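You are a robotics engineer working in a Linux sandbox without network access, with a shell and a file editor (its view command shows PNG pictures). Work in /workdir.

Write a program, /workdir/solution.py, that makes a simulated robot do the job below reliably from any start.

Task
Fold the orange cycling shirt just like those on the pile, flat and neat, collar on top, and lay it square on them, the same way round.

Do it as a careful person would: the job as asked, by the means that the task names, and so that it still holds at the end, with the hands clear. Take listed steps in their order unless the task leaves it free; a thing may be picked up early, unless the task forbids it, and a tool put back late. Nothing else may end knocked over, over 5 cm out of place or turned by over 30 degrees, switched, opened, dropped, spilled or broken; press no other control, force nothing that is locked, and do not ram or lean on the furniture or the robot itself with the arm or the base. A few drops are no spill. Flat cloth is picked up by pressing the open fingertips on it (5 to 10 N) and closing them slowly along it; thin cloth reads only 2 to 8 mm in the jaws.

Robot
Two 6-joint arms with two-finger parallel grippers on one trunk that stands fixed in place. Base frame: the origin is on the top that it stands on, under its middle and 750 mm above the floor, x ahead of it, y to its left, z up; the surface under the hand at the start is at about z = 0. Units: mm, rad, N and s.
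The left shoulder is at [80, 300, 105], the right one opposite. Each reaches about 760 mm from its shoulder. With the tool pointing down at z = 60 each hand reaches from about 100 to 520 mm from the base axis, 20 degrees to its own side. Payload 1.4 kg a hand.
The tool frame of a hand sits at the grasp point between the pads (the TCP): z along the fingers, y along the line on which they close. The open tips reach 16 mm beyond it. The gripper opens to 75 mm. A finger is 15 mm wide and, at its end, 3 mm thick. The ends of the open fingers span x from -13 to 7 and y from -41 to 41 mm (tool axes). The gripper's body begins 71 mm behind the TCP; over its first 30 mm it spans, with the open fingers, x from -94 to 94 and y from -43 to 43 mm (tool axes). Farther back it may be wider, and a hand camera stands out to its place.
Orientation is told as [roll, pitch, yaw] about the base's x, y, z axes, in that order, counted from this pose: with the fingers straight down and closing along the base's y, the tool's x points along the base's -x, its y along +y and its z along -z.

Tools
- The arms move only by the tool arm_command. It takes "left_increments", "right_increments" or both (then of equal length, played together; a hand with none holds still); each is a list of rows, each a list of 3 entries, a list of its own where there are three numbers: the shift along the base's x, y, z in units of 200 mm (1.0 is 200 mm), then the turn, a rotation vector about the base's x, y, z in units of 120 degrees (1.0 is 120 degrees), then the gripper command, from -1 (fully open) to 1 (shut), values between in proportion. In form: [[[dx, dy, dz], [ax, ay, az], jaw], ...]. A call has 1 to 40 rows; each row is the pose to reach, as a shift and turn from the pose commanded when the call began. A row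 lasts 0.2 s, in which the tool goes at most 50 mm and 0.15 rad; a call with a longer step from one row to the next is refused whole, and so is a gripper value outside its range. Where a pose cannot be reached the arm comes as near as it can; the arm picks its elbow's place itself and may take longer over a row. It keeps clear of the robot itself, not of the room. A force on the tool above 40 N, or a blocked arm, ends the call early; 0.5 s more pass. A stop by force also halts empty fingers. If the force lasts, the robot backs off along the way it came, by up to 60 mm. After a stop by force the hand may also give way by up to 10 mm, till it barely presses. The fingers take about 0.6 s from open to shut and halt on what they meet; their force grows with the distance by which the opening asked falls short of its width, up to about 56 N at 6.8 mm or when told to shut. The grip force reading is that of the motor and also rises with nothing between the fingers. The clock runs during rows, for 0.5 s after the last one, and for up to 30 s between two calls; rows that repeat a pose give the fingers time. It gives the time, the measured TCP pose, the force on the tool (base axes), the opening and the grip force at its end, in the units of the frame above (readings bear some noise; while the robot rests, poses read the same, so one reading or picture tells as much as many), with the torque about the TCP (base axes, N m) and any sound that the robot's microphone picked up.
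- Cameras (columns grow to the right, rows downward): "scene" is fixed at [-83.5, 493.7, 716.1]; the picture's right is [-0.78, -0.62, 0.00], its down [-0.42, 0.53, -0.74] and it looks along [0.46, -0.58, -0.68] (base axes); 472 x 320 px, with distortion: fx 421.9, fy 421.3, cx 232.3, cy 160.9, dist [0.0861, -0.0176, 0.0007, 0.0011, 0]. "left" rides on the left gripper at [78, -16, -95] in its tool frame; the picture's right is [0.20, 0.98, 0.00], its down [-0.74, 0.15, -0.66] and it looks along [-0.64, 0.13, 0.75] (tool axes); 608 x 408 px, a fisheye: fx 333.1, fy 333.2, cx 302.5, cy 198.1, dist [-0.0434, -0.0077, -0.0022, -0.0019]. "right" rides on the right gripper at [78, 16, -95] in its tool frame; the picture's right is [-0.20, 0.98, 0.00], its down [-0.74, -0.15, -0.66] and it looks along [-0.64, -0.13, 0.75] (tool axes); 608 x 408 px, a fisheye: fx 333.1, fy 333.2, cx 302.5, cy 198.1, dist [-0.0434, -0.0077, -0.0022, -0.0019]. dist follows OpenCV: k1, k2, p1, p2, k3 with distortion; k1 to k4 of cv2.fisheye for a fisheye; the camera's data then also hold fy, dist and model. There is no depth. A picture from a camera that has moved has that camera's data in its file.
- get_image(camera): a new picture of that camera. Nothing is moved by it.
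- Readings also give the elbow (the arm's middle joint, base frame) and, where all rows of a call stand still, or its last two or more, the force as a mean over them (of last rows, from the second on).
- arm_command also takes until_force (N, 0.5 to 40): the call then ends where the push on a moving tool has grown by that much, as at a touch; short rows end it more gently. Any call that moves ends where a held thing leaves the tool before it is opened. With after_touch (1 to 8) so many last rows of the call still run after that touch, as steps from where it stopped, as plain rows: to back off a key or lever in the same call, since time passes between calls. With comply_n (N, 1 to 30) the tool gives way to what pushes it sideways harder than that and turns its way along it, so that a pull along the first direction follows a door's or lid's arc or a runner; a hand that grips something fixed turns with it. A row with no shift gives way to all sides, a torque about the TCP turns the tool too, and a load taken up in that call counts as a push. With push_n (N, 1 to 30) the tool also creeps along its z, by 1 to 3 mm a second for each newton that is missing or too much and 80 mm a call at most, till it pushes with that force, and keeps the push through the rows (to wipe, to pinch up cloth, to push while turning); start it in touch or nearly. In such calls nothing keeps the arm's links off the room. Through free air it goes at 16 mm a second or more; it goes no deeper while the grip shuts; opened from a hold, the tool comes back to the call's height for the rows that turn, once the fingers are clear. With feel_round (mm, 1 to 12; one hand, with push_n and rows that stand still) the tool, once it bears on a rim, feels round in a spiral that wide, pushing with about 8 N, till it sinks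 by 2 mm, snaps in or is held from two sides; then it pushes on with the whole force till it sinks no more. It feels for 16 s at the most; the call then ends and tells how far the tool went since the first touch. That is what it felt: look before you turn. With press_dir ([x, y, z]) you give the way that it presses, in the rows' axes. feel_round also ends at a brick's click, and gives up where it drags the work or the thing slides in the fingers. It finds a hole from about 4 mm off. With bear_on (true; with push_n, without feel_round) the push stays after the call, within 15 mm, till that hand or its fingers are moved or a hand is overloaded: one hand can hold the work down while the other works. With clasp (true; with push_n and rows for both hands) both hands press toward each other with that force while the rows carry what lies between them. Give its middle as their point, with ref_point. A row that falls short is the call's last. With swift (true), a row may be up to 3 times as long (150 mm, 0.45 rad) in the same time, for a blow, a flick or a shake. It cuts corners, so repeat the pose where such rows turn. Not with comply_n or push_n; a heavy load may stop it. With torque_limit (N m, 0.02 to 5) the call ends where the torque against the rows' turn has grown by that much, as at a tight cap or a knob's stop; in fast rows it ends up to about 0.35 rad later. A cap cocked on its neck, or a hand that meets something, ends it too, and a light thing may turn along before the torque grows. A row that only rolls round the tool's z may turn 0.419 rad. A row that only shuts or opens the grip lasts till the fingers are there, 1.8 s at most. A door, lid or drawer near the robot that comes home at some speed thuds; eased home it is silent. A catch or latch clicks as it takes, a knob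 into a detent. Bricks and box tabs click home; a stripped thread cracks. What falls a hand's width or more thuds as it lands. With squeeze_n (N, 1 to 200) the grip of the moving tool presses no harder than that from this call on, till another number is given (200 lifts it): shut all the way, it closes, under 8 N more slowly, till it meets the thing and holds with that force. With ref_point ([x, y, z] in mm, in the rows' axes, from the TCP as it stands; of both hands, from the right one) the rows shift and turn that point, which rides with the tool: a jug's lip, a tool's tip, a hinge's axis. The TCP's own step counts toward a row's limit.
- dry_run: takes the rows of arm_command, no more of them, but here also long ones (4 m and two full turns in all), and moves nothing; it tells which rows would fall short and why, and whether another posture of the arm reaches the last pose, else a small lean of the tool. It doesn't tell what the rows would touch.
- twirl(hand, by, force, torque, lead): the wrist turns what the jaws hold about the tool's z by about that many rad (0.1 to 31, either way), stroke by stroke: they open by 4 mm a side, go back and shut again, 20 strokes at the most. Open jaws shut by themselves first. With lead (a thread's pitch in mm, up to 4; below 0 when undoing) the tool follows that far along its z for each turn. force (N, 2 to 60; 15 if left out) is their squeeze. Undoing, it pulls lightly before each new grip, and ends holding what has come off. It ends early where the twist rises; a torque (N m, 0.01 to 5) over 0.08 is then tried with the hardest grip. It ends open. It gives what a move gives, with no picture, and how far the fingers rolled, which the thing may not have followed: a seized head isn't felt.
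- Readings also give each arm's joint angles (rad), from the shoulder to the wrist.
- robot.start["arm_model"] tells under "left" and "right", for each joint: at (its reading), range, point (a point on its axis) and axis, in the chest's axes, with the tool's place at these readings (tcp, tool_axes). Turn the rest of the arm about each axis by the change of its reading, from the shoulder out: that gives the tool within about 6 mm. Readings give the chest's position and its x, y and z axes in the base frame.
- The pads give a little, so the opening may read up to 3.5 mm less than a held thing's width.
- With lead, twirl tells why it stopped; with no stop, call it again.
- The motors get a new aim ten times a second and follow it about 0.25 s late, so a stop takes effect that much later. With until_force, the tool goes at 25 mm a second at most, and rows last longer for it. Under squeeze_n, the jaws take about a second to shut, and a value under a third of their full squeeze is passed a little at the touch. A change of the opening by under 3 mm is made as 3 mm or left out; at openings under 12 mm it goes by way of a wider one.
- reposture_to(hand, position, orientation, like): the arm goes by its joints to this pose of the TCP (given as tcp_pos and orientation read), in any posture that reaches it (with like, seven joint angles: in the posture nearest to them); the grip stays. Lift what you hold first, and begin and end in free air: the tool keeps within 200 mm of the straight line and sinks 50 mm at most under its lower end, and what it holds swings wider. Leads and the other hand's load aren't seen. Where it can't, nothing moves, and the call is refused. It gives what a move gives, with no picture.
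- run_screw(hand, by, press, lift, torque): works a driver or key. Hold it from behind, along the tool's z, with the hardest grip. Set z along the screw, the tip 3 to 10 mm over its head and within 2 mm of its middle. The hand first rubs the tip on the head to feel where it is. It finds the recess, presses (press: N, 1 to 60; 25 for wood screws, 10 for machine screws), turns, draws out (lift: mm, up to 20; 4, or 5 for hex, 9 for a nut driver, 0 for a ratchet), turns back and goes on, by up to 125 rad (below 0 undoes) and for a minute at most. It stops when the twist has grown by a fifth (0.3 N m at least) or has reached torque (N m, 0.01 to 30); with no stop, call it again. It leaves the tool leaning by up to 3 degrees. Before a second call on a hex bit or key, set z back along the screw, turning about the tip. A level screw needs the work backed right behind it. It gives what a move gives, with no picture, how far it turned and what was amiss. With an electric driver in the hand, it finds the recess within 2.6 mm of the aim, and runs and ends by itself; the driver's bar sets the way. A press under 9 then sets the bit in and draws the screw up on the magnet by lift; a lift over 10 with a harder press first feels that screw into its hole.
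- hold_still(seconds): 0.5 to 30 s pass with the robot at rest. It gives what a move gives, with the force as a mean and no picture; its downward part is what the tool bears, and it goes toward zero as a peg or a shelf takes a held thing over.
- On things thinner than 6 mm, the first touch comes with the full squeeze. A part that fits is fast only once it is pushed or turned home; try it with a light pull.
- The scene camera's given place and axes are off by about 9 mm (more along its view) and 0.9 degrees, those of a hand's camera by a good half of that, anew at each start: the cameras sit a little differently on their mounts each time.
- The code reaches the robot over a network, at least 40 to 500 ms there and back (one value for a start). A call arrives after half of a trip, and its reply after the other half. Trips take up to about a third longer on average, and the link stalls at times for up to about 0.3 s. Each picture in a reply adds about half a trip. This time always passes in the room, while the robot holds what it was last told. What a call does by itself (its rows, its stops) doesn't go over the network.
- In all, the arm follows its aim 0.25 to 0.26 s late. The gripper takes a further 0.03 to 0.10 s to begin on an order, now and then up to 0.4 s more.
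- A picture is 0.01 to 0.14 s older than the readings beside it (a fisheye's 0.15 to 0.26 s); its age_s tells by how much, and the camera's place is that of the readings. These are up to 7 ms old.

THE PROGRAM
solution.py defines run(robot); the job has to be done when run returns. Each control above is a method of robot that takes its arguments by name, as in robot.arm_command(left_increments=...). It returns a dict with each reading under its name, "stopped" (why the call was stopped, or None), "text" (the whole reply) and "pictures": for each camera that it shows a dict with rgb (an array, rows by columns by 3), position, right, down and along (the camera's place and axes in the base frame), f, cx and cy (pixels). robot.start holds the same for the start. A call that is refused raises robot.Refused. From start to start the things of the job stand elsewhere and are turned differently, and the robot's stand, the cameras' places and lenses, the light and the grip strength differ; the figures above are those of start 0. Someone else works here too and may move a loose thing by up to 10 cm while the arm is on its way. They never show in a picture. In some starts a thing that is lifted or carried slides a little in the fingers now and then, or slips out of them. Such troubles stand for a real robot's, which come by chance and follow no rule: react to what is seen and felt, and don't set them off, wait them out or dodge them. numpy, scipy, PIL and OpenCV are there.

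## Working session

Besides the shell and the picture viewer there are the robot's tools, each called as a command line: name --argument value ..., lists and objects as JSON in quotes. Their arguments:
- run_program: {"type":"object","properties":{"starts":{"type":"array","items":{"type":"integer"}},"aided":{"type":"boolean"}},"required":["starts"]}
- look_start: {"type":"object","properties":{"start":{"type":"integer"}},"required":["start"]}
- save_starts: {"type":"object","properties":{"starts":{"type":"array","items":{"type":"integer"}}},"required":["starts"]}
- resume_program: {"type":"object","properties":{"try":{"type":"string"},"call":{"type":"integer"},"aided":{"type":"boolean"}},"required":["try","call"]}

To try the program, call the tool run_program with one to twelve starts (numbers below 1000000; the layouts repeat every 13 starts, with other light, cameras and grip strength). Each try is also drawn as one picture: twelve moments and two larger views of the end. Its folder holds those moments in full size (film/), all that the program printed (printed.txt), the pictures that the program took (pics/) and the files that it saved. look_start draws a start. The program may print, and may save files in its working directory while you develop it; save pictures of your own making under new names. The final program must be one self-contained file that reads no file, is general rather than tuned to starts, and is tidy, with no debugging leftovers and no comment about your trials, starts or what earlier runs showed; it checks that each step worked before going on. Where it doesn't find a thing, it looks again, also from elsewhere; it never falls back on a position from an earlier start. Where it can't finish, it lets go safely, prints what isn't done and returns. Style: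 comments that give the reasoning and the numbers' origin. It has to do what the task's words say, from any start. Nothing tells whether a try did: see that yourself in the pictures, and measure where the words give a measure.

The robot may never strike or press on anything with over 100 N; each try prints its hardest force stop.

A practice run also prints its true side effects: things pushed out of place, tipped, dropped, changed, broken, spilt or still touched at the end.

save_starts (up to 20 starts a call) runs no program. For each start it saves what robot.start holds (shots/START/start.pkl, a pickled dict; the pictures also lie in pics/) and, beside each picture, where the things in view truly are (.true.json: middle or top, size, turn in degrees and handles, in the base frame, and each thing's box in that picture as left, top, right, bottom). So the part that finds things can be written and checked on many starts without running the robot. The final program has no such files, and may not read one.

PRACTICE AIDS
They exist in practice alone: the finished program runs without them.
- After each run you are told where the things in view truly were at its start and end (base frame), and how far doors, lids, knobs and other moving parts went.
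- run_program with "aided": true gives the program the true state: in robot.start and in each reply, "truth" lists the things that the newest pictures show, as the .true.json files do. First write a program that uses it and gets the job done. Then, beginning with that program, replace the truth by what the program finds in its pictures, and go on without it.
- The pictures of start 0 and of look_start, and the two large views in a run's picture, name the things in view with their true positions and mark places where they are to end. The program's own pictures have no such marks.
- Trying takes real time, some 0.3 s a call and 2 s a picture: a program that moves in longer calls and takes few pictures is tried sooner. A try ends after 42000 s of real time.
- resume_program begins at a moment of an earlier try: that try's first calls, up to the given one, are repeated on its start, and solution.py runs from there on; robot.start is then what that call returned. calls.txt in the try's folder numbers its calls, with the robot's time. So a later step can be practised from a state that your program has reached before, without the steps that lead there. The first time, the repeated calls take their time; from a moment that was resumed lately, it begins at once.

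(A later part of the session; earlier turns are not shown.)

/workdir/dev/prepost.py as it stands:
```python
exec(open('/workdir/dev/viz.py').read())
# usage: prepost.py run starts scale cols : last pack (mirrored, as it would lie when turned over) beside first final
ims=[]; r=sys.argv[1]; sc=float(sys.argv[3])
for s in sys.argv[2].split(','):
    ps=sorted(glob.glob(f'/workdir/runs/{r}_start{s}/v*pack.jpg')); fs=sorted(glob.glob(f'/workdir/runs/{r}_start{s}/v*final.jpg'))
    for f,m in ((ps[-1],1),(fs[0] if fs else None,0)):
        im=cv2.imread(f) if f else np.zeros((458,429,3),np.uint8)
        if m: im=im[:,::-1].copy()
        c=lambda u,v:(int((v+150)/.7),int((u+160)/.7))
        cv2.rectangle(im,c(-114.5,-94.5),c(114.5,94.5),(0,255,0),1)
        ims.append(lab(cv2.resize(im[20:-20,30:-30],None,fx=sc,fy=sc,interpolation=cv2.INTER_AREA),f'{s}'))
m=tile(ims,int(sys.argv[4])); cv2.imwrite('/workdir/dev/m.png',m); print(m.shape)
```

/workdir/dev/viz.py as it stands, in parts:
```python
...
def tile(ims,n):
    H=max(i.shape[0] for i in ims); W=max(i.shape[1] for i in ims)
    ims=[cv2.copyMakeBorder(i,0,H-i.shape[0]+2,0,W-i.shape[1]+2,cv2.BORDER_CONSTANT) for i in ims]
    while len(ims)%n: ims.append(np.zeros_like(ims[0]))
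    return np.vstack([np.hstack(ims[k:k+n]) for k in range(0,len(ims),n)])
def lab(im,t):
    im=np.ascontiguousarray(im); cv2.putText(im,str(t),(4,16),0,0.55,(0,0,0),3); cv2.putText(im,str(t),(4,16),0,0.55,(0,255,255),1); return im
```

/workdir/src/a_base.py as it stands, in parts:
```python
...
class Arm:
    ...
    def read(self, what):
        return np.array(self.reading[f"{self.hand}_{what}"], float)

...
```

run_program --starts '[102,103,104,105,106,107,108,109,110,111,113,114]'

```text
start 102: the program ran to its end; ended at 218 s after 118 calls; force stops 0; side effects: none; picture: runs/035_start102/film.png
truly, at the start (base frame, mm): orange cycling shirt middle [431.0, -251.0, 2.0], its own corners (two of the hem, then the upper outer ends) [[508.0, 24.0, 2.0], [716.0, -235.0, 2.0], [500.0, -519.0, 3.0], [184.0, -126.0, 3.0]], the middle of its top edge [273.0, -378.0, 2.0], 100% lying open; folded blue shirt middle [240.0, 99.0, 31.0], turned 129.0 degrees; folded yellow shirt middle [224.0, 103.0, 10.0], turned 126.0 degrees
truly, at the end (base frame, mm): orange cycling shirt middle [253.0, 112.0, 53.0], its own corners (two of the hem, then the upper outer ends) [[193.0, 40.0, 43.0], [173.0, 89.0, 47.0], [254.0, 35.0, 53.0], [174.0, 120.0, 63.0]], the middle of its top edge [163.0, 29.0, 43.0], 28% lying open; folded blue shirt middle [240.0, 99.0, 31.0], turned 129.0 degrees; folded yellow shirt middle [224.0, 103.0, 10.0], turned 126.0 degrees
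truly, parts that move: olive e-bike rear brake lever turns from 0 (shut) to 24 (open) degrees: -0 at the start, -0 to -0 on the way, -0 at the end

start 103: the program ran to its end; ended at 219 s after 118 calls; force stops 0; side effects: none; picture: runs/035_start103/film.png
truly, at the start (base frame, mm): orange cycling shirt middle [420.0, -245.0, 2.0], its own corners (two of the hem, then the upper outer ends) [[440.0, 39.0, 2.0], [696.0, -173.0, 2.0], [542.0, -494.0, 3.0], [153.0, -173.0, 3.0]], the middle of its top edge [291.0, -401.0, 2.0], 100% lying open; folded blue shirt middle [284.0, 119.0, 31.0], turned 134.0 degrees; folded yellow shirt middle [270.0, 119.0, 10.0], turned 132.0 degrees
truly, at the end (base frame, mm): orange cycling shirt middle [301.0, 129.0, 55.0], its own corners (two of the hem, then the upper outer ends) [[241.0, 46.0, 47.0], [213.0, 110.0, 48.0], [299.0, 47.0, 58.0], [223.0, 123.0, 67.0]], the middle of its top edge [232.0, 36.0, 44.0], 27% lying open; olive e-bike rear brake lever middle [9.0, -475.0, 332.0], turned to -0.0 degrees (shut 0.0, open 24.0); folded blue shirt middle [284.0, 119.0, 31.0], turned 135.0 degrees; folded yellow shirt middle [270.0, 119.0, 10.0], turned 132.0 degrees
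truly, parts that move: olive e-bike rear brake lever turns from 0 (shut) to 24 (open) degrees: -0 at the start, -0 to -0 on the way, -0 at the end

start 104: the program ran to its end; ended at 249 s after 156 calls; force stops 0; side effects: none; picture: runs/035_start104/film.png
truly, at the start (base frame, mm): orange cycling shirt middle [280.0, -11.0, 2.0], its own corners (two of the hem, then the upper outer ends) [[526.0, 133.0, 2.0], [495.0, -199.0, 2.0], [143.0, -252.0, 3.0], [189.0, 251.0, 3.0]], the middle of its top edge [78.0, 8.0, 2.0], 100% lying open; folded blue shirt middle [341.0, 448.0, 31.0], turned 63.0 degrees; folded yellow shirt middle [337.0, 455.0, 10.0], turned 60.0 degrees
truly, at the end (base frame, mm): orange cycling shirt middle [327.0, 452.0, 53.0], its own corners (two of the hem, then the upper outer ends) [[229.0, 468.0, 54.0], [257.0, 524.0, 54.0], [267.0, 429.0, 51.0], [288.0, 520.0, 60.0]], the middle of its top edge [223.0, 485.0, 45.0], 28% lying open; folded yellow shirt middle [316.0, 456.0, 10.0], turned 66.0 degrees
truly, parts that move: olive e-bike rear brake lever turns from 0 (shut) to 24 (open) degrees: -0 at the start, -0 to -0 on the way, -0 at the end

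start 105: the program ran to its end; ended at 323 s after 185 calls; force stops 0; side effects: none; picture: runs/035_start105/film.png
truly, at the start (base frame, mm): orange cycling shirt middle [297.0, 34.0, 2.0], its own corners (two of the hem, then the upper outer ends) [[529.0, 200.0, 2.0], [528.0, -133.0, 2.0], [182.0, -218.0, 3.0], [183.0, 287.0, 3.0]], the middle of its top edge [94.0, 34.0, 2.0], 100% lying open; folded blue shirt middle [287.0, 499.0, 31.0], turned 101.0 degrees; folded yellow shirt middle [273.0, 498.0, 10.0], turned 99.0 degrees
truly, at the end (base frame, mm): orange cycling shirt middle [300.0, 488.0, 53.0], its own corners (two of the hem, then the upper outer ends) [[225.0, 449.0, 48.0], [211.0, 513.0, 50.0], [230.0, 441.0, 54.0], [232.0, 517.0, 58.0]], the middle of its top edge [188.0, 452.0, 43.0], 29% lying open; folded blue shirt middle [290.0, 492.0, 31.0], turned 98.0 degrees; folded yellow shirt middle [278.0, 487.0, 10.0], turned 98.0 degrees
truly, parts that move: olive e-bike rear brake lever turns from 0 (shut) to 24 (open) degrees: -0 at the start, -0 to -0 on the way, -0 at the end

start 106: the program ran to its end; ended at 314 s after 173 calls; force stops 0; side effects: none; picture: runs/035_start106/film.png
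truly, at the start (base frame, mm): orange cycling shirt middle [274.0, -3.0, 2.0], its own corners (two of the hem, then the upper outer ends) [[509.0, 159.0, 2.0], [502.0, -174.0, 2.0], [154.0, -253.0, 3.0], [164.0, 252.0, 3.0]], the middle of its top edge [71.0, 1.0, 2.0], 100% lying open; folded blue shirt middle [323.0, 481.0, 31.0], turned 121.0 degrees; folded yellow shirt middle [310.0, 486.0, 10.0], turned 118.0 degrees
truly, at the end (base frame, mm): orange cycling shirt middle [316.0, 476.0, 54.0], its own corners (two of the hem, then the upper outer ends) [[239.0, 411.0, 54.0], [221.0, 438.0, 52.0], [289.0, 409.0, 51.0], [249.0, 490.0, 64.0]], the middle of its top edge [228.0, 416.0, 54.0], 27% lying open; folded blue shirt middle [317.0, 477.0, 31.0], turned 122.0 degrees; folded yellow shirt middle [306.0, 477.0, 10.0], turned 120.0 degrees
truly, parts that move: olive e-bike rear brake lever turns from 0 (shut) to 24 (open) degrees: -0 at the start, -0 to -0 on the way, -0 at the end

start 107: the program ran to its end; ended at 275 s after 171 calls; force stops 0; side effects: none; picture: runs/035_start107/film.png
truly, at the start (base frame, mm): orange cycling shirt middle [297.0, 11.0, 2.0], its own corners (two of the hem, then the upper outer ends) [[521.0, 187.0, 2.0], [535.0, -146.0, 2.0], [193.0, -246.0, 3.0], [172.0, 258.0, 3.0]], the middle of its top edge [94.0, 2.0, 2.0], 100% lying open; folded blue shirt middle [295.0, 458.0, 31.0], turned 63.0 degrees; folded yellow shirt middle [292.0, 465.0, 10.0], turned 60.0 degrees
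truly, at the end (base frame, mm): orange cycling shirt middle [308.0, 454.0, 54.0], its own corners (two of the hem, then the upper outer ends) [[230.0, 466.0, 56.0], [260.0, 517.0, 48.0], [240.0, 438.0, 51.0], [257.0, 519.0, 56.0]], the middle of its top edge [191.0, 492.0, 41.0], 30% lying open; folded blue shirt middle [300.0, 452.0, 31.0], turned 68.0 degrees; folded yellow shirt middle [292.0, 454.0, 10.0], turned 66.0 degrees
truly, parts that move: olive e-bike rear brake lever turns from 0 (shut) to 24 (open) degrees: -0 at the start, -0 to -0 on the way, -0 at the end

start 108: the program ran to its end; ended at 207 s after 118 calls; force stops 0; side effects: none; picture: runs/035_start108/film.png
truly, at the start (base frame, mm): orange cycling shirt middle [429.0, -236.0, 2.0], its own corners (two of the hem, then the upper outer ends) [[448.0, 49.0, 2.0], [705.0, -163.0, 2.0], [552.0, -485.0, 3.0], [162.0, -165.0, 3.0]], the middle of its top edge [301.0, -393.0, 2.0], 100% lying open; folded blue shirt middle [285.0, 125.0, 31.0], turned 130.0 degrees; folded yellow shirt middle [269.0, 127.0, 10.0], turned 128.0 degrees
truly, at the end (base frame, mm): orange cycling shirt middle [296.0, 127.0, 55.0], its own corners (two of the hem, then the upper outer ends) [[249.0, 38.0, 46.0], [193.0, 101.0, 56.0], [294.0, 49.0, 59.0], [219.0, 136.0, 64.0]], the middle of its top edge [220.0, 49.0, 45.0], 26% lying open; olive e-bike rear brake lever middle [9.0, -475.0, 332.0], turned to -0.0 degrees (shut 0.0, open 24.0); folded blue shirt middle [285.0, 125.0, 31.0], turned 130.0 degrees; folded yellow shirt middle [269.0, 127.0, 10.0], turned 128.0 degrees
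truly, parts that move: olive e-bike rear brake lever turns from 0 (shut) to 24 (open) degrees: -0 at the start, -0 to -0 on the way, -0 at the end

start 109: the program ran to its end; ended at 267 s after 134 calls; force stops 0; side effects: none; picture: runs/035_start109/film.png
truly, at the start (base frame, mm): orange cycling shirt middle [410.0, -261.0, 2.0], its own corners (two of the hem, then the upper outer ends) [[453.0, 22.0, 2.0], [691.0, -211.0, 2.0], [510.0, -519.0, 3.0], [149.0, -166.0, 3.0]], the middle of its top edge [268.0, -405.0, 2.0], 100% lying open; folded blue shirt middle [271.0, 107.0, 31.0], turned 139.0 degrees; folded yellow shirt middle [258.0, 101.0, 10.0], turned 136.0 degrees
truly, at the end (base frame, mm): orange cycling shirt middle [282.0, 110.0, 53.0], its own corners (two of the hem, then the upper outer ends) [[222.0, 22.0, 52.0], [167.0, 65.0, 47.0], [299.0, 41.0, 50.0], [224.0, 100.0, 61.0]], the middle of its top edge [232.0, 12.0, 57.0], 27% lying open; olive e-bike rear brake lever middle [9.0, -475.0, 332.0], turned to -0.0 degrees (shut 0.0, open 24.0); folded blue shirt middle [271.0, 107.0, 31.0], turned 139.0 degrees; folded yellow shirt middle [258.0, 101.0, 10.0], turned 136.0 degrees
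truly, parts that move: olive e-bike rear brake lever turns from 0 (shut) to 24 (open) degrees: -0 at the start, -0 to -0 on the way, -0 at the end
Not done: laying it square on the pile (the shirt lies on the pile the wrong way round).

start 110: the program ran to its end; ended at 218 s after 118 calls; force stops 0; side effects: none; picture: runs/035_start110/film.png
truly, at the start (base frame, mm): orange cycling shirt middle [468.0, -263.0, 2.0], its own corners (two of the hem, then the upper outer ends) [[584.0, -2.0, 2.0], [752.0, -290.0, 2.0], [497.0, -537.0, 2.0], [241.0, -103.0, 3.0]], the middle of its top edge [293.0, -365.0, 2.0], 100% lying open; folded blue shirt middle [270.0, 106.0, 31.0], turned 137.0 degrees; folded yellow shirt middle [257.0, 103.0, 10.0], turned 135.0 degrees
truly, at the end (base frame, mm): orange cycling shirt middle [278.0, 121.0, 54.0], its own corners (two of the hem, then the upper outer ends) [[244.0, 39.0, 46.0], [185.0, 81.0, 48.0], [283.0, 37.0, 54.0], [194.0, 117.0, 60.0]], the middle of its top edge [202.0, 31.0, 43.0], 28% lying open; folded blue shirt middle [270.0, 106.0, 31.0], turned 137.0 degrees; folded yellow shirt middle [257.0, 103.0, 10.0], turned 135.0 degrees
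truly, parts that move: olive e-bike rear brake lever turns from 0 (shut) to 24 (open) degrees: -0 at the start, -0 to -0 on the way, -0 at the end

start 111: the program ran to its end; ended at 120 s after 72 calls; force stops 0; side effects: none; picture: runs/035_start111/film.png
truly, at the start (base frame, mm): orange cycling shirt middle [278.0, -9.0, 2.0], its own corners (two of the hem, then the upper outer ends) [[511.0, 155.0, 2.0], [508.0, -178.0, 2.0], [160.0, -260.0, 3.0], [167.0, 244.0, 3.0]], the middle of its top edge [75.0, -7.0, 2.0], 100% lying open; folded blue shirt middle [282.0, 479.0, 31.0], turned 66.0 degrees; folded yellow shirt middle [277.0, 485.0, 10.0], turned 64.0 degrees
truly, at the end (base frame, mm): orange cycling shirt middle [283.0, 43.0, 22.0], its own corners (two of the hem, then the upper outer ends) [[282.0, 89.0, 21.0], [297.0, 60.0, 82.0], [242.0, 45.0, 21.0], [190.0, -11.0, 10.0]], the middle of its top edge [180.0, 69.0, 2.0], 25% lying open; folded blue shirt middle [282.0, 479.0, 31.0], turned 66.0 degrees; folded yellow shirt middle [277.0, 485.0, 10.0], turned 64.0 degrees
truly, parts that move: olive e-bike rear brake lever turns from 0 (shut) to 24 (open) degrees: -0 at the start, -0 to -0 on the way, -0 at the end
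Not done: folding the hem up, turning the shirt round, laying it square on the pile (the shirt has not the shape of a folded one).

start 113: the program ran to its end; ended at 271 s after 168 calls; force stops 0; side effects: none; picture: runs/035_start113/film.png
truly, at the start (base frame, mm): orange cycling shirt middle [288.0, 51.0, 2.0], its own corners (two of the hem, then the upper outer ends) [[530.0, 202.0, 2.0], [508.0, -130.0, 2.0], [156.0, -193.0, 3.0], [190.0, 311.0, 3.0]], the middle of its top edge [86.0, 65.0, 2.0], 100% lying open; folded blue shirt middle [333.0, 397.0, 31.0], turned 85.0 degrees; folded yellow shirt middle [323.0, 410.0, 10.0], turned 83.0 degrees
truly, at the end (base frame, mm): orange cycling shirt middle [327.0, 384.0, 54.0], its own corners (two of the hem, then the upper outer ends) [[212.0, 352.0, 49.0], [241.0, 415.0, 60.0], [280.0, 331.0, 51.0], [275.0, 440.0, 57.0]], the middle of its top edge [219.0, 388.0, 51.0], 26% lying open; folded blue shirt middle [322.0, 386.0, 31.0], turned 87.0 degrees; folded yellow shirt middle [311.0, 393.0, 10.0], turned 85.0 degrees
truly, parts that move: olive e-bike rear brake lever turns from 0 (shut) to 24 (open) degrees: -0 at the start, -0 to -0 on the way, -0 at the end

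start 114: the program ran to its end; ended at 230 s after 118 calls; force stops 0; side effects: none; picture: runs/035_start114/film.png
truly, at the start (base frame, mm): orange cycling shirt middle [448.0, -278.0, 2.0], its own corners (two of the hem, then the upper outer ends) [[526.0, -3.0, 2.0], [733.0, -264.0, 2.0], [516.0, -546.0, 3.0], [202.0, -151.0, 3.0]], the middle of its top edge [290.0, -404.0, 2.0], 100% lying open; folded blue shirt middle [266.0, 142.0, 31.0], turned 139.0 degrees; folded yellow shirt middle [253.0, 136.0, 10.0], turned 136.0 degrees
truly, at the end (base frame, mm): orange cycling shirt middle [281.0, 145.0, 54.0], its own corners (two of the hem, then the upper outer ends) [[245.0, 72.0, 48.0], [188.0, 111.0, 46.0], [283.0, 62.0, 57.0], [193.0, 140.0, 59.0]], the middle of its top edge [200.0, 59.0, 43.0], 27% lying open; folded blue shirt middle [267.0, 142.0, 31.0], turned 139.0 degrees; folded yellow shirt middle [253.0, 136.0, 10.0], turned 136.0 degrees
truly, parts that move: olive e-bike rear brake lever turns from 0 (shut) to 24 (open) degrees: -0 at the start, -0 to -0 on the way, -0 at the end
```

```bash
cd /workdir; python3 dev/prepost.py 035 102,103,104,105,106,107,108,109,110,111,113,114 0.66 6; python3 dev/widths.py 035 2>&1 | cut -c1-150; python3 dev/meas.py 035 | cut -c1-130
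```

```text
(1112, 1476, 3)
35_start102 strip+ [89 84 80 70 64] strip- [93 90 86 86 86] pack [182. 178. 170. 164.] final [182. 185. 175. 174.] 11 None
35_start103 strip+ [89 84 80 75 76] strip- [102  93  81  69  56] pack [190. 185. 172. 168.] final [171. 183. 176. 154.] 4 None
35_start104 strip+ [100  97  94  96  98] strip- [95 87 80 66 57] pack [192. 189. 180. 173.] final [203. 198. 183. 174.] 0 None
35_start105 strip+ [85 85 76 71 67] strip- [99 98 90 79 66] pack [188. 190. 181. 167.] final [196. 204. 186. 170.] 1 None
35_start106 strip+ [93 87 79 81 81] strip- [98 94 85 71 59] pack [189. 185. 176. 164.] final [195. 191. 177. 164.] 2 None
35_start107 strip+ [101  99  94  95  96] strip- [85 85 75 66 57] pack [191. 185. 177. 167.] final [197. 195. 180. 171.] 3 None
35_start108 strip+ [90 86 84 74 67] strip- [93 87 78 76 73] pack [182. 178. 170. 167.] final [188. 190. 178. 163.] 4 None
35_start109 strip+ [97 94 92 95 96] strip- [87 82 74 65 55] pack [183. 181. 174. 172.] final [171. 199. 184. 167.] 5 None
35_start110 strip+ [93 91 91 85 84] strip- [87 82 71 69 68] pack [178. 177. 168. 164.] final [183. 187. 171. 164.] 6 None
/workdir/runs/035_start111 list index out of range
35_start113 strip+ [88 86 85 80 75] strip- [98 93 83 83 82] pack [183. 178. 173. 169.] final [196. 192. 177. 168.] 9 None
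35_start114 strip+ [85 80 74 68 64] strip- [84 87 85 80 78] pack [170. 171. 164. 159.] final [183. 186. 169. 162.] 10 None
mean [ 92.  88.  84.  81.  79.  93.  89.  81.  74.  67. 184. 182. 173. 167.
 188. 192. 178. 166.]
sd   [ 5.  6.  7. 10. 13.  6.  5.  6.  7. 11.  6.  6.  5.  4. 10.  6.  5.  6.]
102 L [-96 -96 -93 -90 -89 -89] R [93 91 90 89 87 87] box u -117 126 v -96 93 size 188 x 242 fill 0.89 ==survey
103 L [-102 -104 -102  -98  -95  -90] R [83 81 88 83 79 70] box u -110 127 v -105 88 size 191 x 238 fill 0.84 ==survey
104 L [-108 -106 -102  -95  -93  -89] R [99 97 94 90 87 87] box u -122 108 v -108 99 size 207 x 228 fill 0.87 ==survey
105 L [-114 -116 -113 -102  -94  -89] R [91 91 87 85 82 82] box u -125 124 v -116 91 size 209 x 243 fill 0.84 ==survey
106 L [-100  -98  -96  -91  -88  -85] R [99 97 93 89 84 81] box u -122 105 v -100 99 size 199 x 227 fill 0.86 ==survey
107 L [-99 -99 -95 -89 -84 -85] R [101 102  99  94  91  88] box u -127 122 v -100 102 size 202 x 248 fill 0.87 ==survey
108 L [-105 -103 -101  -96  -93  -90] R [87 92 91 87 76 77] box u -117 116 v -105 94 size 198 x 232 fill 0.85 ==survey
tart109 - substring not found
110 L [-92 -92 -89 -84 -80 -78] R [98 98 96 91 88 87] box u -114 125 v -92 99 size 191 x 237 fill 0.87 ==survey
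tart111 - substring not found
113 L [-99 -96 -94 -89 -88 -86] R [101  99  96  89  85  84] box u -118 113 v -99 101 size 200 x 229 fill 0.85 ==survey
114 L [-100 -102  -98  -94  -94  -93] R [90 91 84 78 72 71] box u -119 122 v -102 91 size 193 x 239 fill 0.86 ==survey
```

View /workdir/dev/m.png

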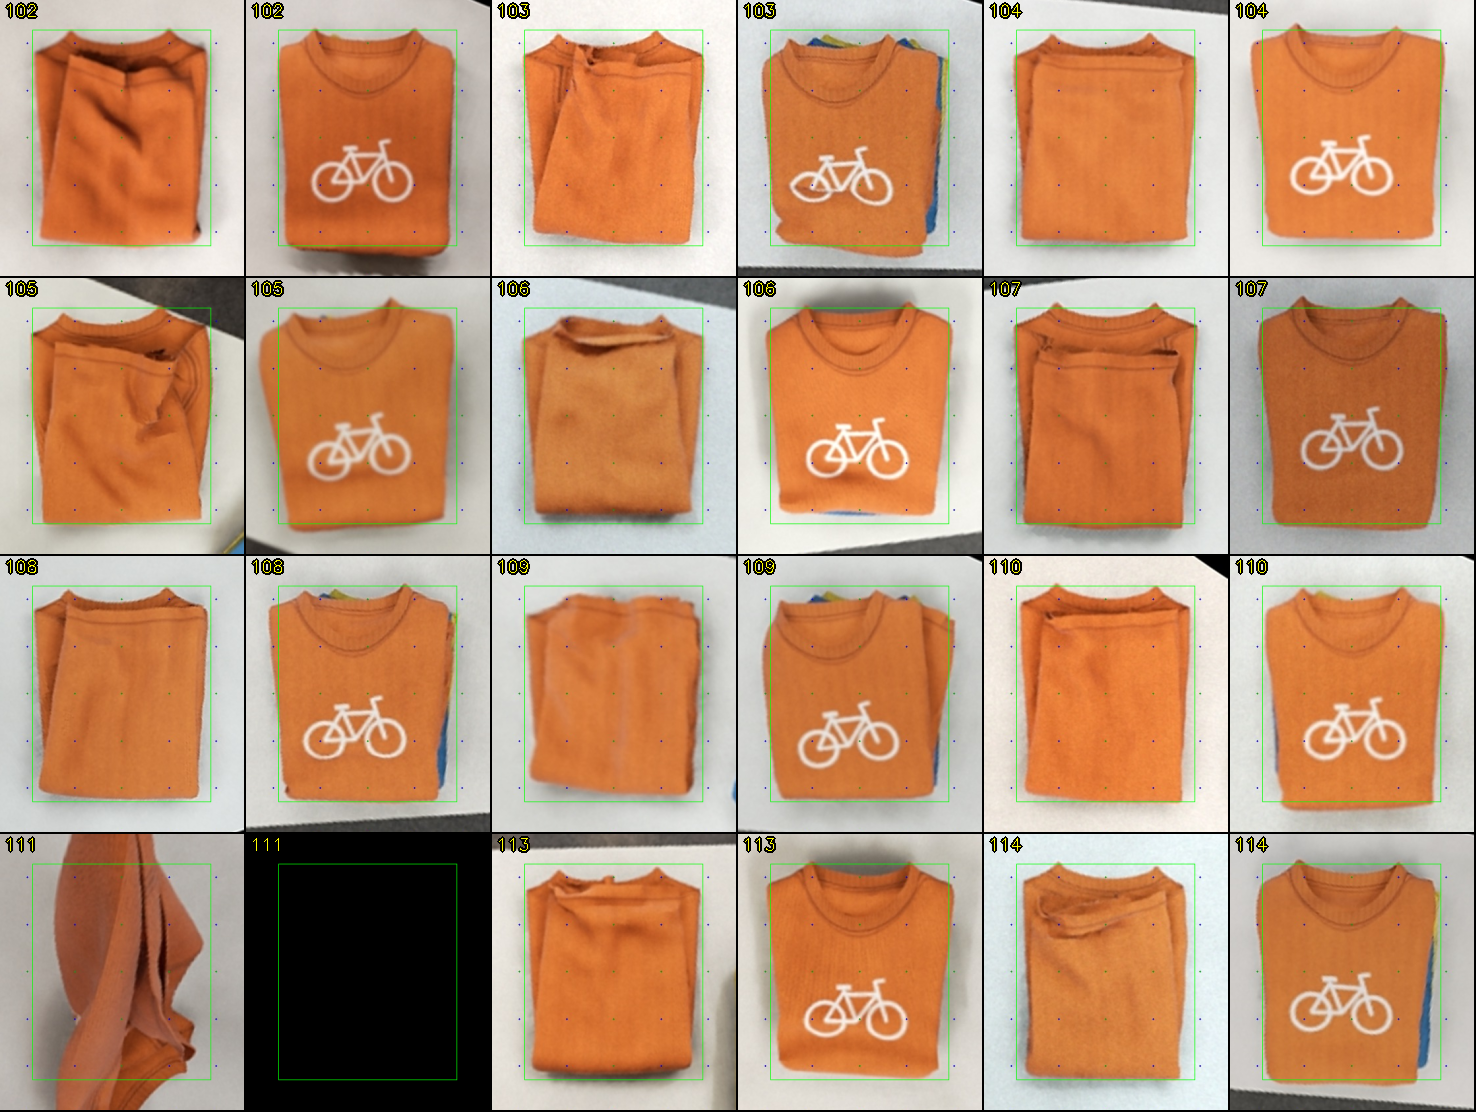

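```bash
cd /workdir; awk '/== fold_in_half/{c++} c>=1' runs/035_start111/log.txt | grep -v '^  File\|^    \|^Trace' | cut -c1-190 | head -60; ls runs/035_start111 runs/035_start111/pics | tr '\n' ' ' | cut -c1-1500
```

```text
== fold_in_half
STRIP [84.42 36.97] -6.86 [412.98   1.37] 0.01 62.0 80
  PLANDETAIL [493.  52.   2.] [484. -73.   2.] sep 125 gap 29 14 11 -14/  1 cam-1.0  20/  0 cam-0.9 [0.4 0.8 1.2 1.1 1.3 1.9] [ 0.5  0.8  1.2  1.   1.3 -1. ]
  PLANDETAIL [497.  50.  24.] [486. -74.  24.] sep 124 gap 25 14 11 -14/  3 cam-1.0  19/  2 cam-0.9 [0.4 0.8 1.1 1.1 1.3 1.9] [ 0.5  0.8  1.1  1.1  1.3 -1. ]
  PLANDETAIL [573.  41.  22.] [562. -83.  22.] sep 124 gap 25 14 11 -14/ 14 cam-1.0  19/ 12 cam-0.9 [0.3 0.9 0.9 1.  1.4 1.9] [ 0.4  0.9  0.9  1.   1.4 -1.1]
  PLANDETAIL [535.  45.  48.] [524. -78.  48.] sep 124 gap 25 14 11 -14/  7 cam-1.0  19/  6 cam-0.9 [0.4 0.9 0.9 1.2 1.4 1.9] [ 0.4  0.8  0.9  1.1  1.3 -1. ]
  PLANDETAIL [459.  54.  92.] [447. -69.  92.] sep 124 gap 25 14 11 -14/ -2 cam-1.0  19/ -2 cam-0.9 [0.4 0.7 1.  1.4 1.3 1.9] [ 0.5  0.7  1.   1.3  1.3 -0.9]
  PLANDETAIL [363.  66. 108.] [350. -58. 108.] sep 124 gap 24 14 11 -17/-11 cam-1.0  18/-13 cam-0.9 [0.4 0.4 1.4 1.4 1.2 1.9] [ 0.6  0.5  1.2  1.4  1.2 -0.8]
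  PLANDETAIL [267.  77.  78.] [254. -46.  78.] sep 124 gap 24 14 11 -13/ -4 cam-1.0   9/-26 cam-1.0 [0.6 0.  2.  1.1 1.3 1.9] [ 0.7  0.5  1.4  1.4  1.1 -0.7]
  PLANDETAIL [218.  83.  45.] [203. -40.  45.] sep 124 gap 25 14 12 -15/ -3 cam-1.0   6/-24 cam-1.0 [ 0.6 -0.2  2.3  0.9  1.3  1.9] [ 0.9  0.4  1.7  1.2  1.2 -0.6]
  PLANDETAIL [191.  87.  18.] [176. -37.  18.] sep 124 gap 26 14 11 -17/ -2 cam-0.9   6/-21 cam-1.0 [ 0.7 -0.2  2.5  0.7  1.3  1.9] [ 1.   0.3  1.8  1.   1.2 -0.5]
PLAN lr 26.0
 t=80.6 r n=6 tip [484. -72. 114.] err [ 1. -0.  1.] lean 24 hd 174 F [0.8 0.1 0.2] gap 29.9 q [ 0.4  0.7  0.9  1.2  1.3 -1. ] sw  
 t=82.2 l n=5 tip [492.  46. 107.] err [-1. -6. -5.] lean 18 hd 180 F [-3.6  0.1 -1.6] gap 29.9 q [0.4 0.7 1.  1.3 1.3 1.9] sw  
 t=83.2 l n=2 tip [492.  47.  58.] err [-1. -4.  2.] lean 16 hd 180 F [ 2.1 -1.6  1.9] gap 29.9 q [0.4 0.7 1.1 1.2 1.3 1.9]   
 t=83.2 r n=2 tip [483. -72.  63.] err [-0.  1.  6.] lean 22 hd 174 F [-0.4  0.   0.5] gap 29.9 q [ 0.4  0.7  1.   1.2  1.3 -1. ]   
INPLACE left 87 [-6.21  1.58] 0.82
INPLACE right 37 [-4.11  1.56] 1.11
 t=84.8 l n=1 tip [487.  53.  33.] err [-1. -5. -1.] lean 15 hd 180 F [ 1.8 -1.6 -0.1] gap 29.9 q [0.4 0.8 1.2 1.1 1.3 1.9]   
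 t=84.8 r n=1 tip [481. -72.  39.] err [ 1. -0.  5.] lean 21 hd 174 F [0.  0.  0.9] gap 29.9 q [ 0.4  0.7  1.1  1.1  1.3 -1. ]   
 t=86.6 l n=5 tip [488.  55.   6.] err [-1. -2.  6.] lean 14 hd 179 F [-3.   1.4  0.9] gap 29.9 q [0.4 0.8 1.2 1.  1.3 1.9]   
 t=86.6 r n=5 tip [484. -71.  15.] err [ 3.  1. 13.] lean 21 hd 174 F [-1.6 -0.4  6.2] gap 30.2 q [ 0.5  0.8  1.2  1.   1.3 -1. ]   
 t=91.0 l n=18 tip [480.  60.  -2.] err [ 11. -19.  38.] lean 13 hd 179 F [-3.3  0.1  9.1] gap 4.0 q [0.4 0.8 1.2 1.1 1.3 1.9]   
 t=91.0 r n=18 tip [475. -72.  13.] err [15. 12. 34.] lean 20 hd 175 F [-0.2 -0.2 11.7] gap 2.2 q [ 0.5  0.8  1.2  1.1  1.3 -1. ]   
 t=93.1 l n=6 tip [485.  57.  14.] err [ -3.  -1. -11.] lean 14 hd 179 F [-0.9 -0.6 -2. ] gap 3.6 q [0.4 0.8 1.2 1.1 1.3 1.9]   
 t=93.1 r n=6 tip [477. -72.  21.] err [-3.  0. -6.] lean 20 hd 175 F [-2.2 -0.2 -1. ] gap 2.2 q [ 0.5  0.8  1.1  1.1  1.3 -1. ]   
GAP fold_in_half 3.6 2.2
 t=94.7 l n=5 tip [562.  44.  27.] err [-5. -2.  5.] lean 19 hd 178 F [-8.2  2.4 -1.7] gap 3.6 q [0.3 0.9 0.9 1.  1.4 1.9]   
 t=94.7 r n=5 tip [553. -81.  25.] err [-6.  1.  3.] lean 22 hd 173 F [-1.   0.3  1. ] gap 2.2 q [ 0.4  0.9  1.   1.   1.4 -1. ]   
APART 23.91 3
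 t=97.9 l n=12 tip [268.  76.  78.] err [ 1. -1. -1.] lean 14 hd 167 F [ 3.3 -1.7  1.2] gap 3.6 q [0.6 0.  2.  1.1 1.3 1.9]   
 t=97.9 r n=12 tip [257. -45.  74.] err [ 3.  0. -4.] lean 27 hd 172 F [-0.2 -1.2 -1. ] gap 2.2 q [ 0.7  0.5  1.4  1.4  1.1 -0.7]   
TRAILED [97, 113] 197 [-9.74 13.45 -0.04  1.1  -2.91 -5.56  3.85]
 t=100.4 l n=6 tip [191.  96.  20.] err [ 5. -1.  1.] lean 17 hd 162 F [ 2.5 -0.6  0.6] gap 3.6 q [ 0.6 -0.3  2.5  0.8  1.3  1.9]   
 t=100.4 r n=6 tip [166. -16.  20.] err [5. 2. 2.] lean 25 hd 173 F [ 2.6 -0.9  2.8] gap 2.2 q [ 1.   0.3  1.8  1.   1.1 -0.4]   
 t=102.3 l n=5 tip [147. 104.  27.] err [-0.  1. -5.] lean 18 hd 159 F [ 0.  -0.5 -2.8] gap 18.4 q [ 0.7 -0.3  2.5  0.9  1.3  1.9]   
 t=102.3 r n=5 tip [124. -13.  26.] err [ 2. -1. -5.] lean 31 hd 173 F [ 0.7  1.5 -0.8] gap 17.6 q [ 1.1  0.3  1.9  1.   1.  -0.3]   
 t=103.9 l n=4 tip [149. 116. 116.] err [-1. -1. -3.] lean 20 hd 159 F [-0.8 -0.6 -1.4] gap 18.4 q [ 0.6 -0.3  2.2  1.4  1.2  1.8]   
 t=103.9 r n=4 tip [119. -27. 117.] err [-1. -1. -4.] lean 32 hd 173 F [ 0.2 -0.2 -2.8] gap 17.6 q [ 1.   0.1  1.8  1.2  1.  -0.3]   
 t=105.5 l n=5 tip [318. 436. 217.] err [-3. -5. -1.] lean 25 hd 119 F [-0.8 -0.7 -0.8] gap 18.4 q [-0.5 -0.1  1.5  1.3  1.6  0. ] sw  
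 t=107.5 r n=7 tip [307.  43. 357.] err [-2.  2. -2.] lean 43 hd 39 F [-1.7 -1.8 -3.3] gap 1.4 q [0.7 0.3 0.8 1.4 1.2 1.6] sw  
NOTCH 361.1 -159.33
PACKET right [319.  78.] 191.7 377.0 127.0
<run_path>.Trouble: the shirt has not the shape of a folded one

 t=111.4 r n=14 tip [310.  40.  74.] err [ 2. -1. -1.] lean 39 hd 39 F [2.7 2.  0.8] gap 1.4 q [0.7 0.1 2.2 0.3 1.3 1.6]   
 t=117.6 r n=4 tip [306.  40.  81.] err [-2. -2. -7.] lean 39 hd 39 F [-0.1  0.1 -2.7] gap 30.2 q [0.7 0.1 2.1 0.3 1.3 1.6]   
 t=118.7 r n=2 tip [309.  41. 128.] err [ 0. -1. -6.] lean 39 hd 39 F [-0.4 -0.5 -1.7] gap 30.2 q [0.7 0.  2.  0.5 1.3 1.6]   
 t=120.3 r n=5 tip [ 348. -364.  216.] err [-3. -2. -3.] lean 25 hd 78 F [1.2 0.7 0.5] gap 30.2 q [-0.2 -0.1  1.5  1.3  1.6 -0. ] sw  
real 1811
runs/035_start111: calls.txt film film.png log.txt moves.pkl pics printed.txt solution.py v01_table.jpg v02_top.jpg v03_top.jpg v04_pack.jpg views.pkl  runs/035_start111/pics: 000_left.json 000_left.png 000_right.json 000_right.png 000_scene.json 000_scene.png 003_right.json 003_right.png 006_right.json 006_right.png 008_right.json 008_right.png 012_left.json 012_left.png 014_left.json 014_left.png 016_left.json 016_left.png 020_right.json 020_right.png 024_left.json 024_left.png 026_left.json 026_left.png 030_left.json 030_left.png 042_left.json 042_left.png 047_right.json 047_right.png 060_right.json 060_right.png 065_left.json 065_left.png 066_right.json 066_right.png 075_left.json 075_left.png 076_right.json 076_right.png 084_right.json 084_right.png 
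```

View /workdir/runs/035_start111/film.png

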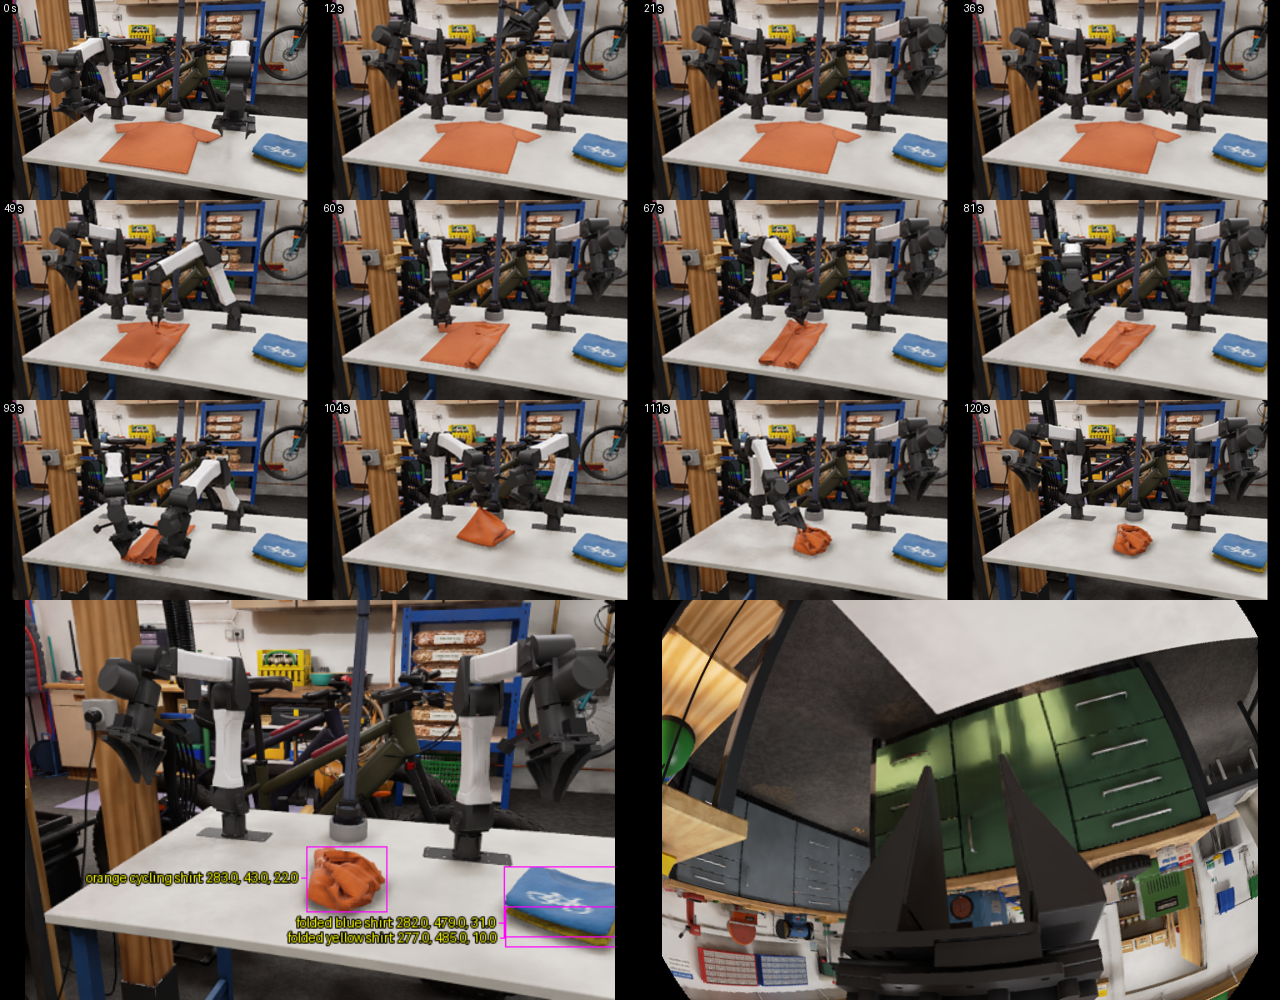

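```bash
cd /workdir; d=runs/035_start111; ls $d/film; tail -22 $d/calls.txt; python3 - <<'EOF'
exec(open('/workdir/dev/viz.py').read())
d='/workdir/runs/035_start111/'
ims=[lab(cv2.imread(d+'pics/'+f+'.png'),f) for f in ('065_left','066_right','075_left','076_right','084_right')]
t=cv2.imread(d+'v03_top.jpg'); t=cv2.rotate(t,cv2.ROTATE_90_CLOCKWISE); t=np.pad(t,((0,408-t.shape[0]),(0,608-t.shape[1]),(0,0))); ims.append(t)
cv2.imwrite('/workdir/dev/m.png',tile(ims,3))
EOF
```

```text
00_0s.png
01_12s.png
02_21s.png
03_36s.png
04_49s.png
05_60s.png
06_67s.png
07_81s.png
08_93s.png
09_104s.png
10_111s.png
11_120s.png
51 82.2 s arm_command
52 83.2 s arm_command
53 83.3 s get_image
54 83.5 s get_image
55 84.8 s arm_command
56 86.6 s arm_command
57 91.0 s arm_command
58 93.1 s arm_command
59 94.7 s arm_command
60 97.9 s arm_command
61 98.0 s get_image
62 98.2 s get_image
63 100.4 s arm_command
64 102.3 s arm_command
65 103.9 s arm_command
66 105.5 s arm_command
67 107.5 s arm_command
68 107.6 s get_image
69 111.4 s arm_command
70 117.6 s arm_command
71 118.7 s arm_command
72 120.3 s arm_command
```

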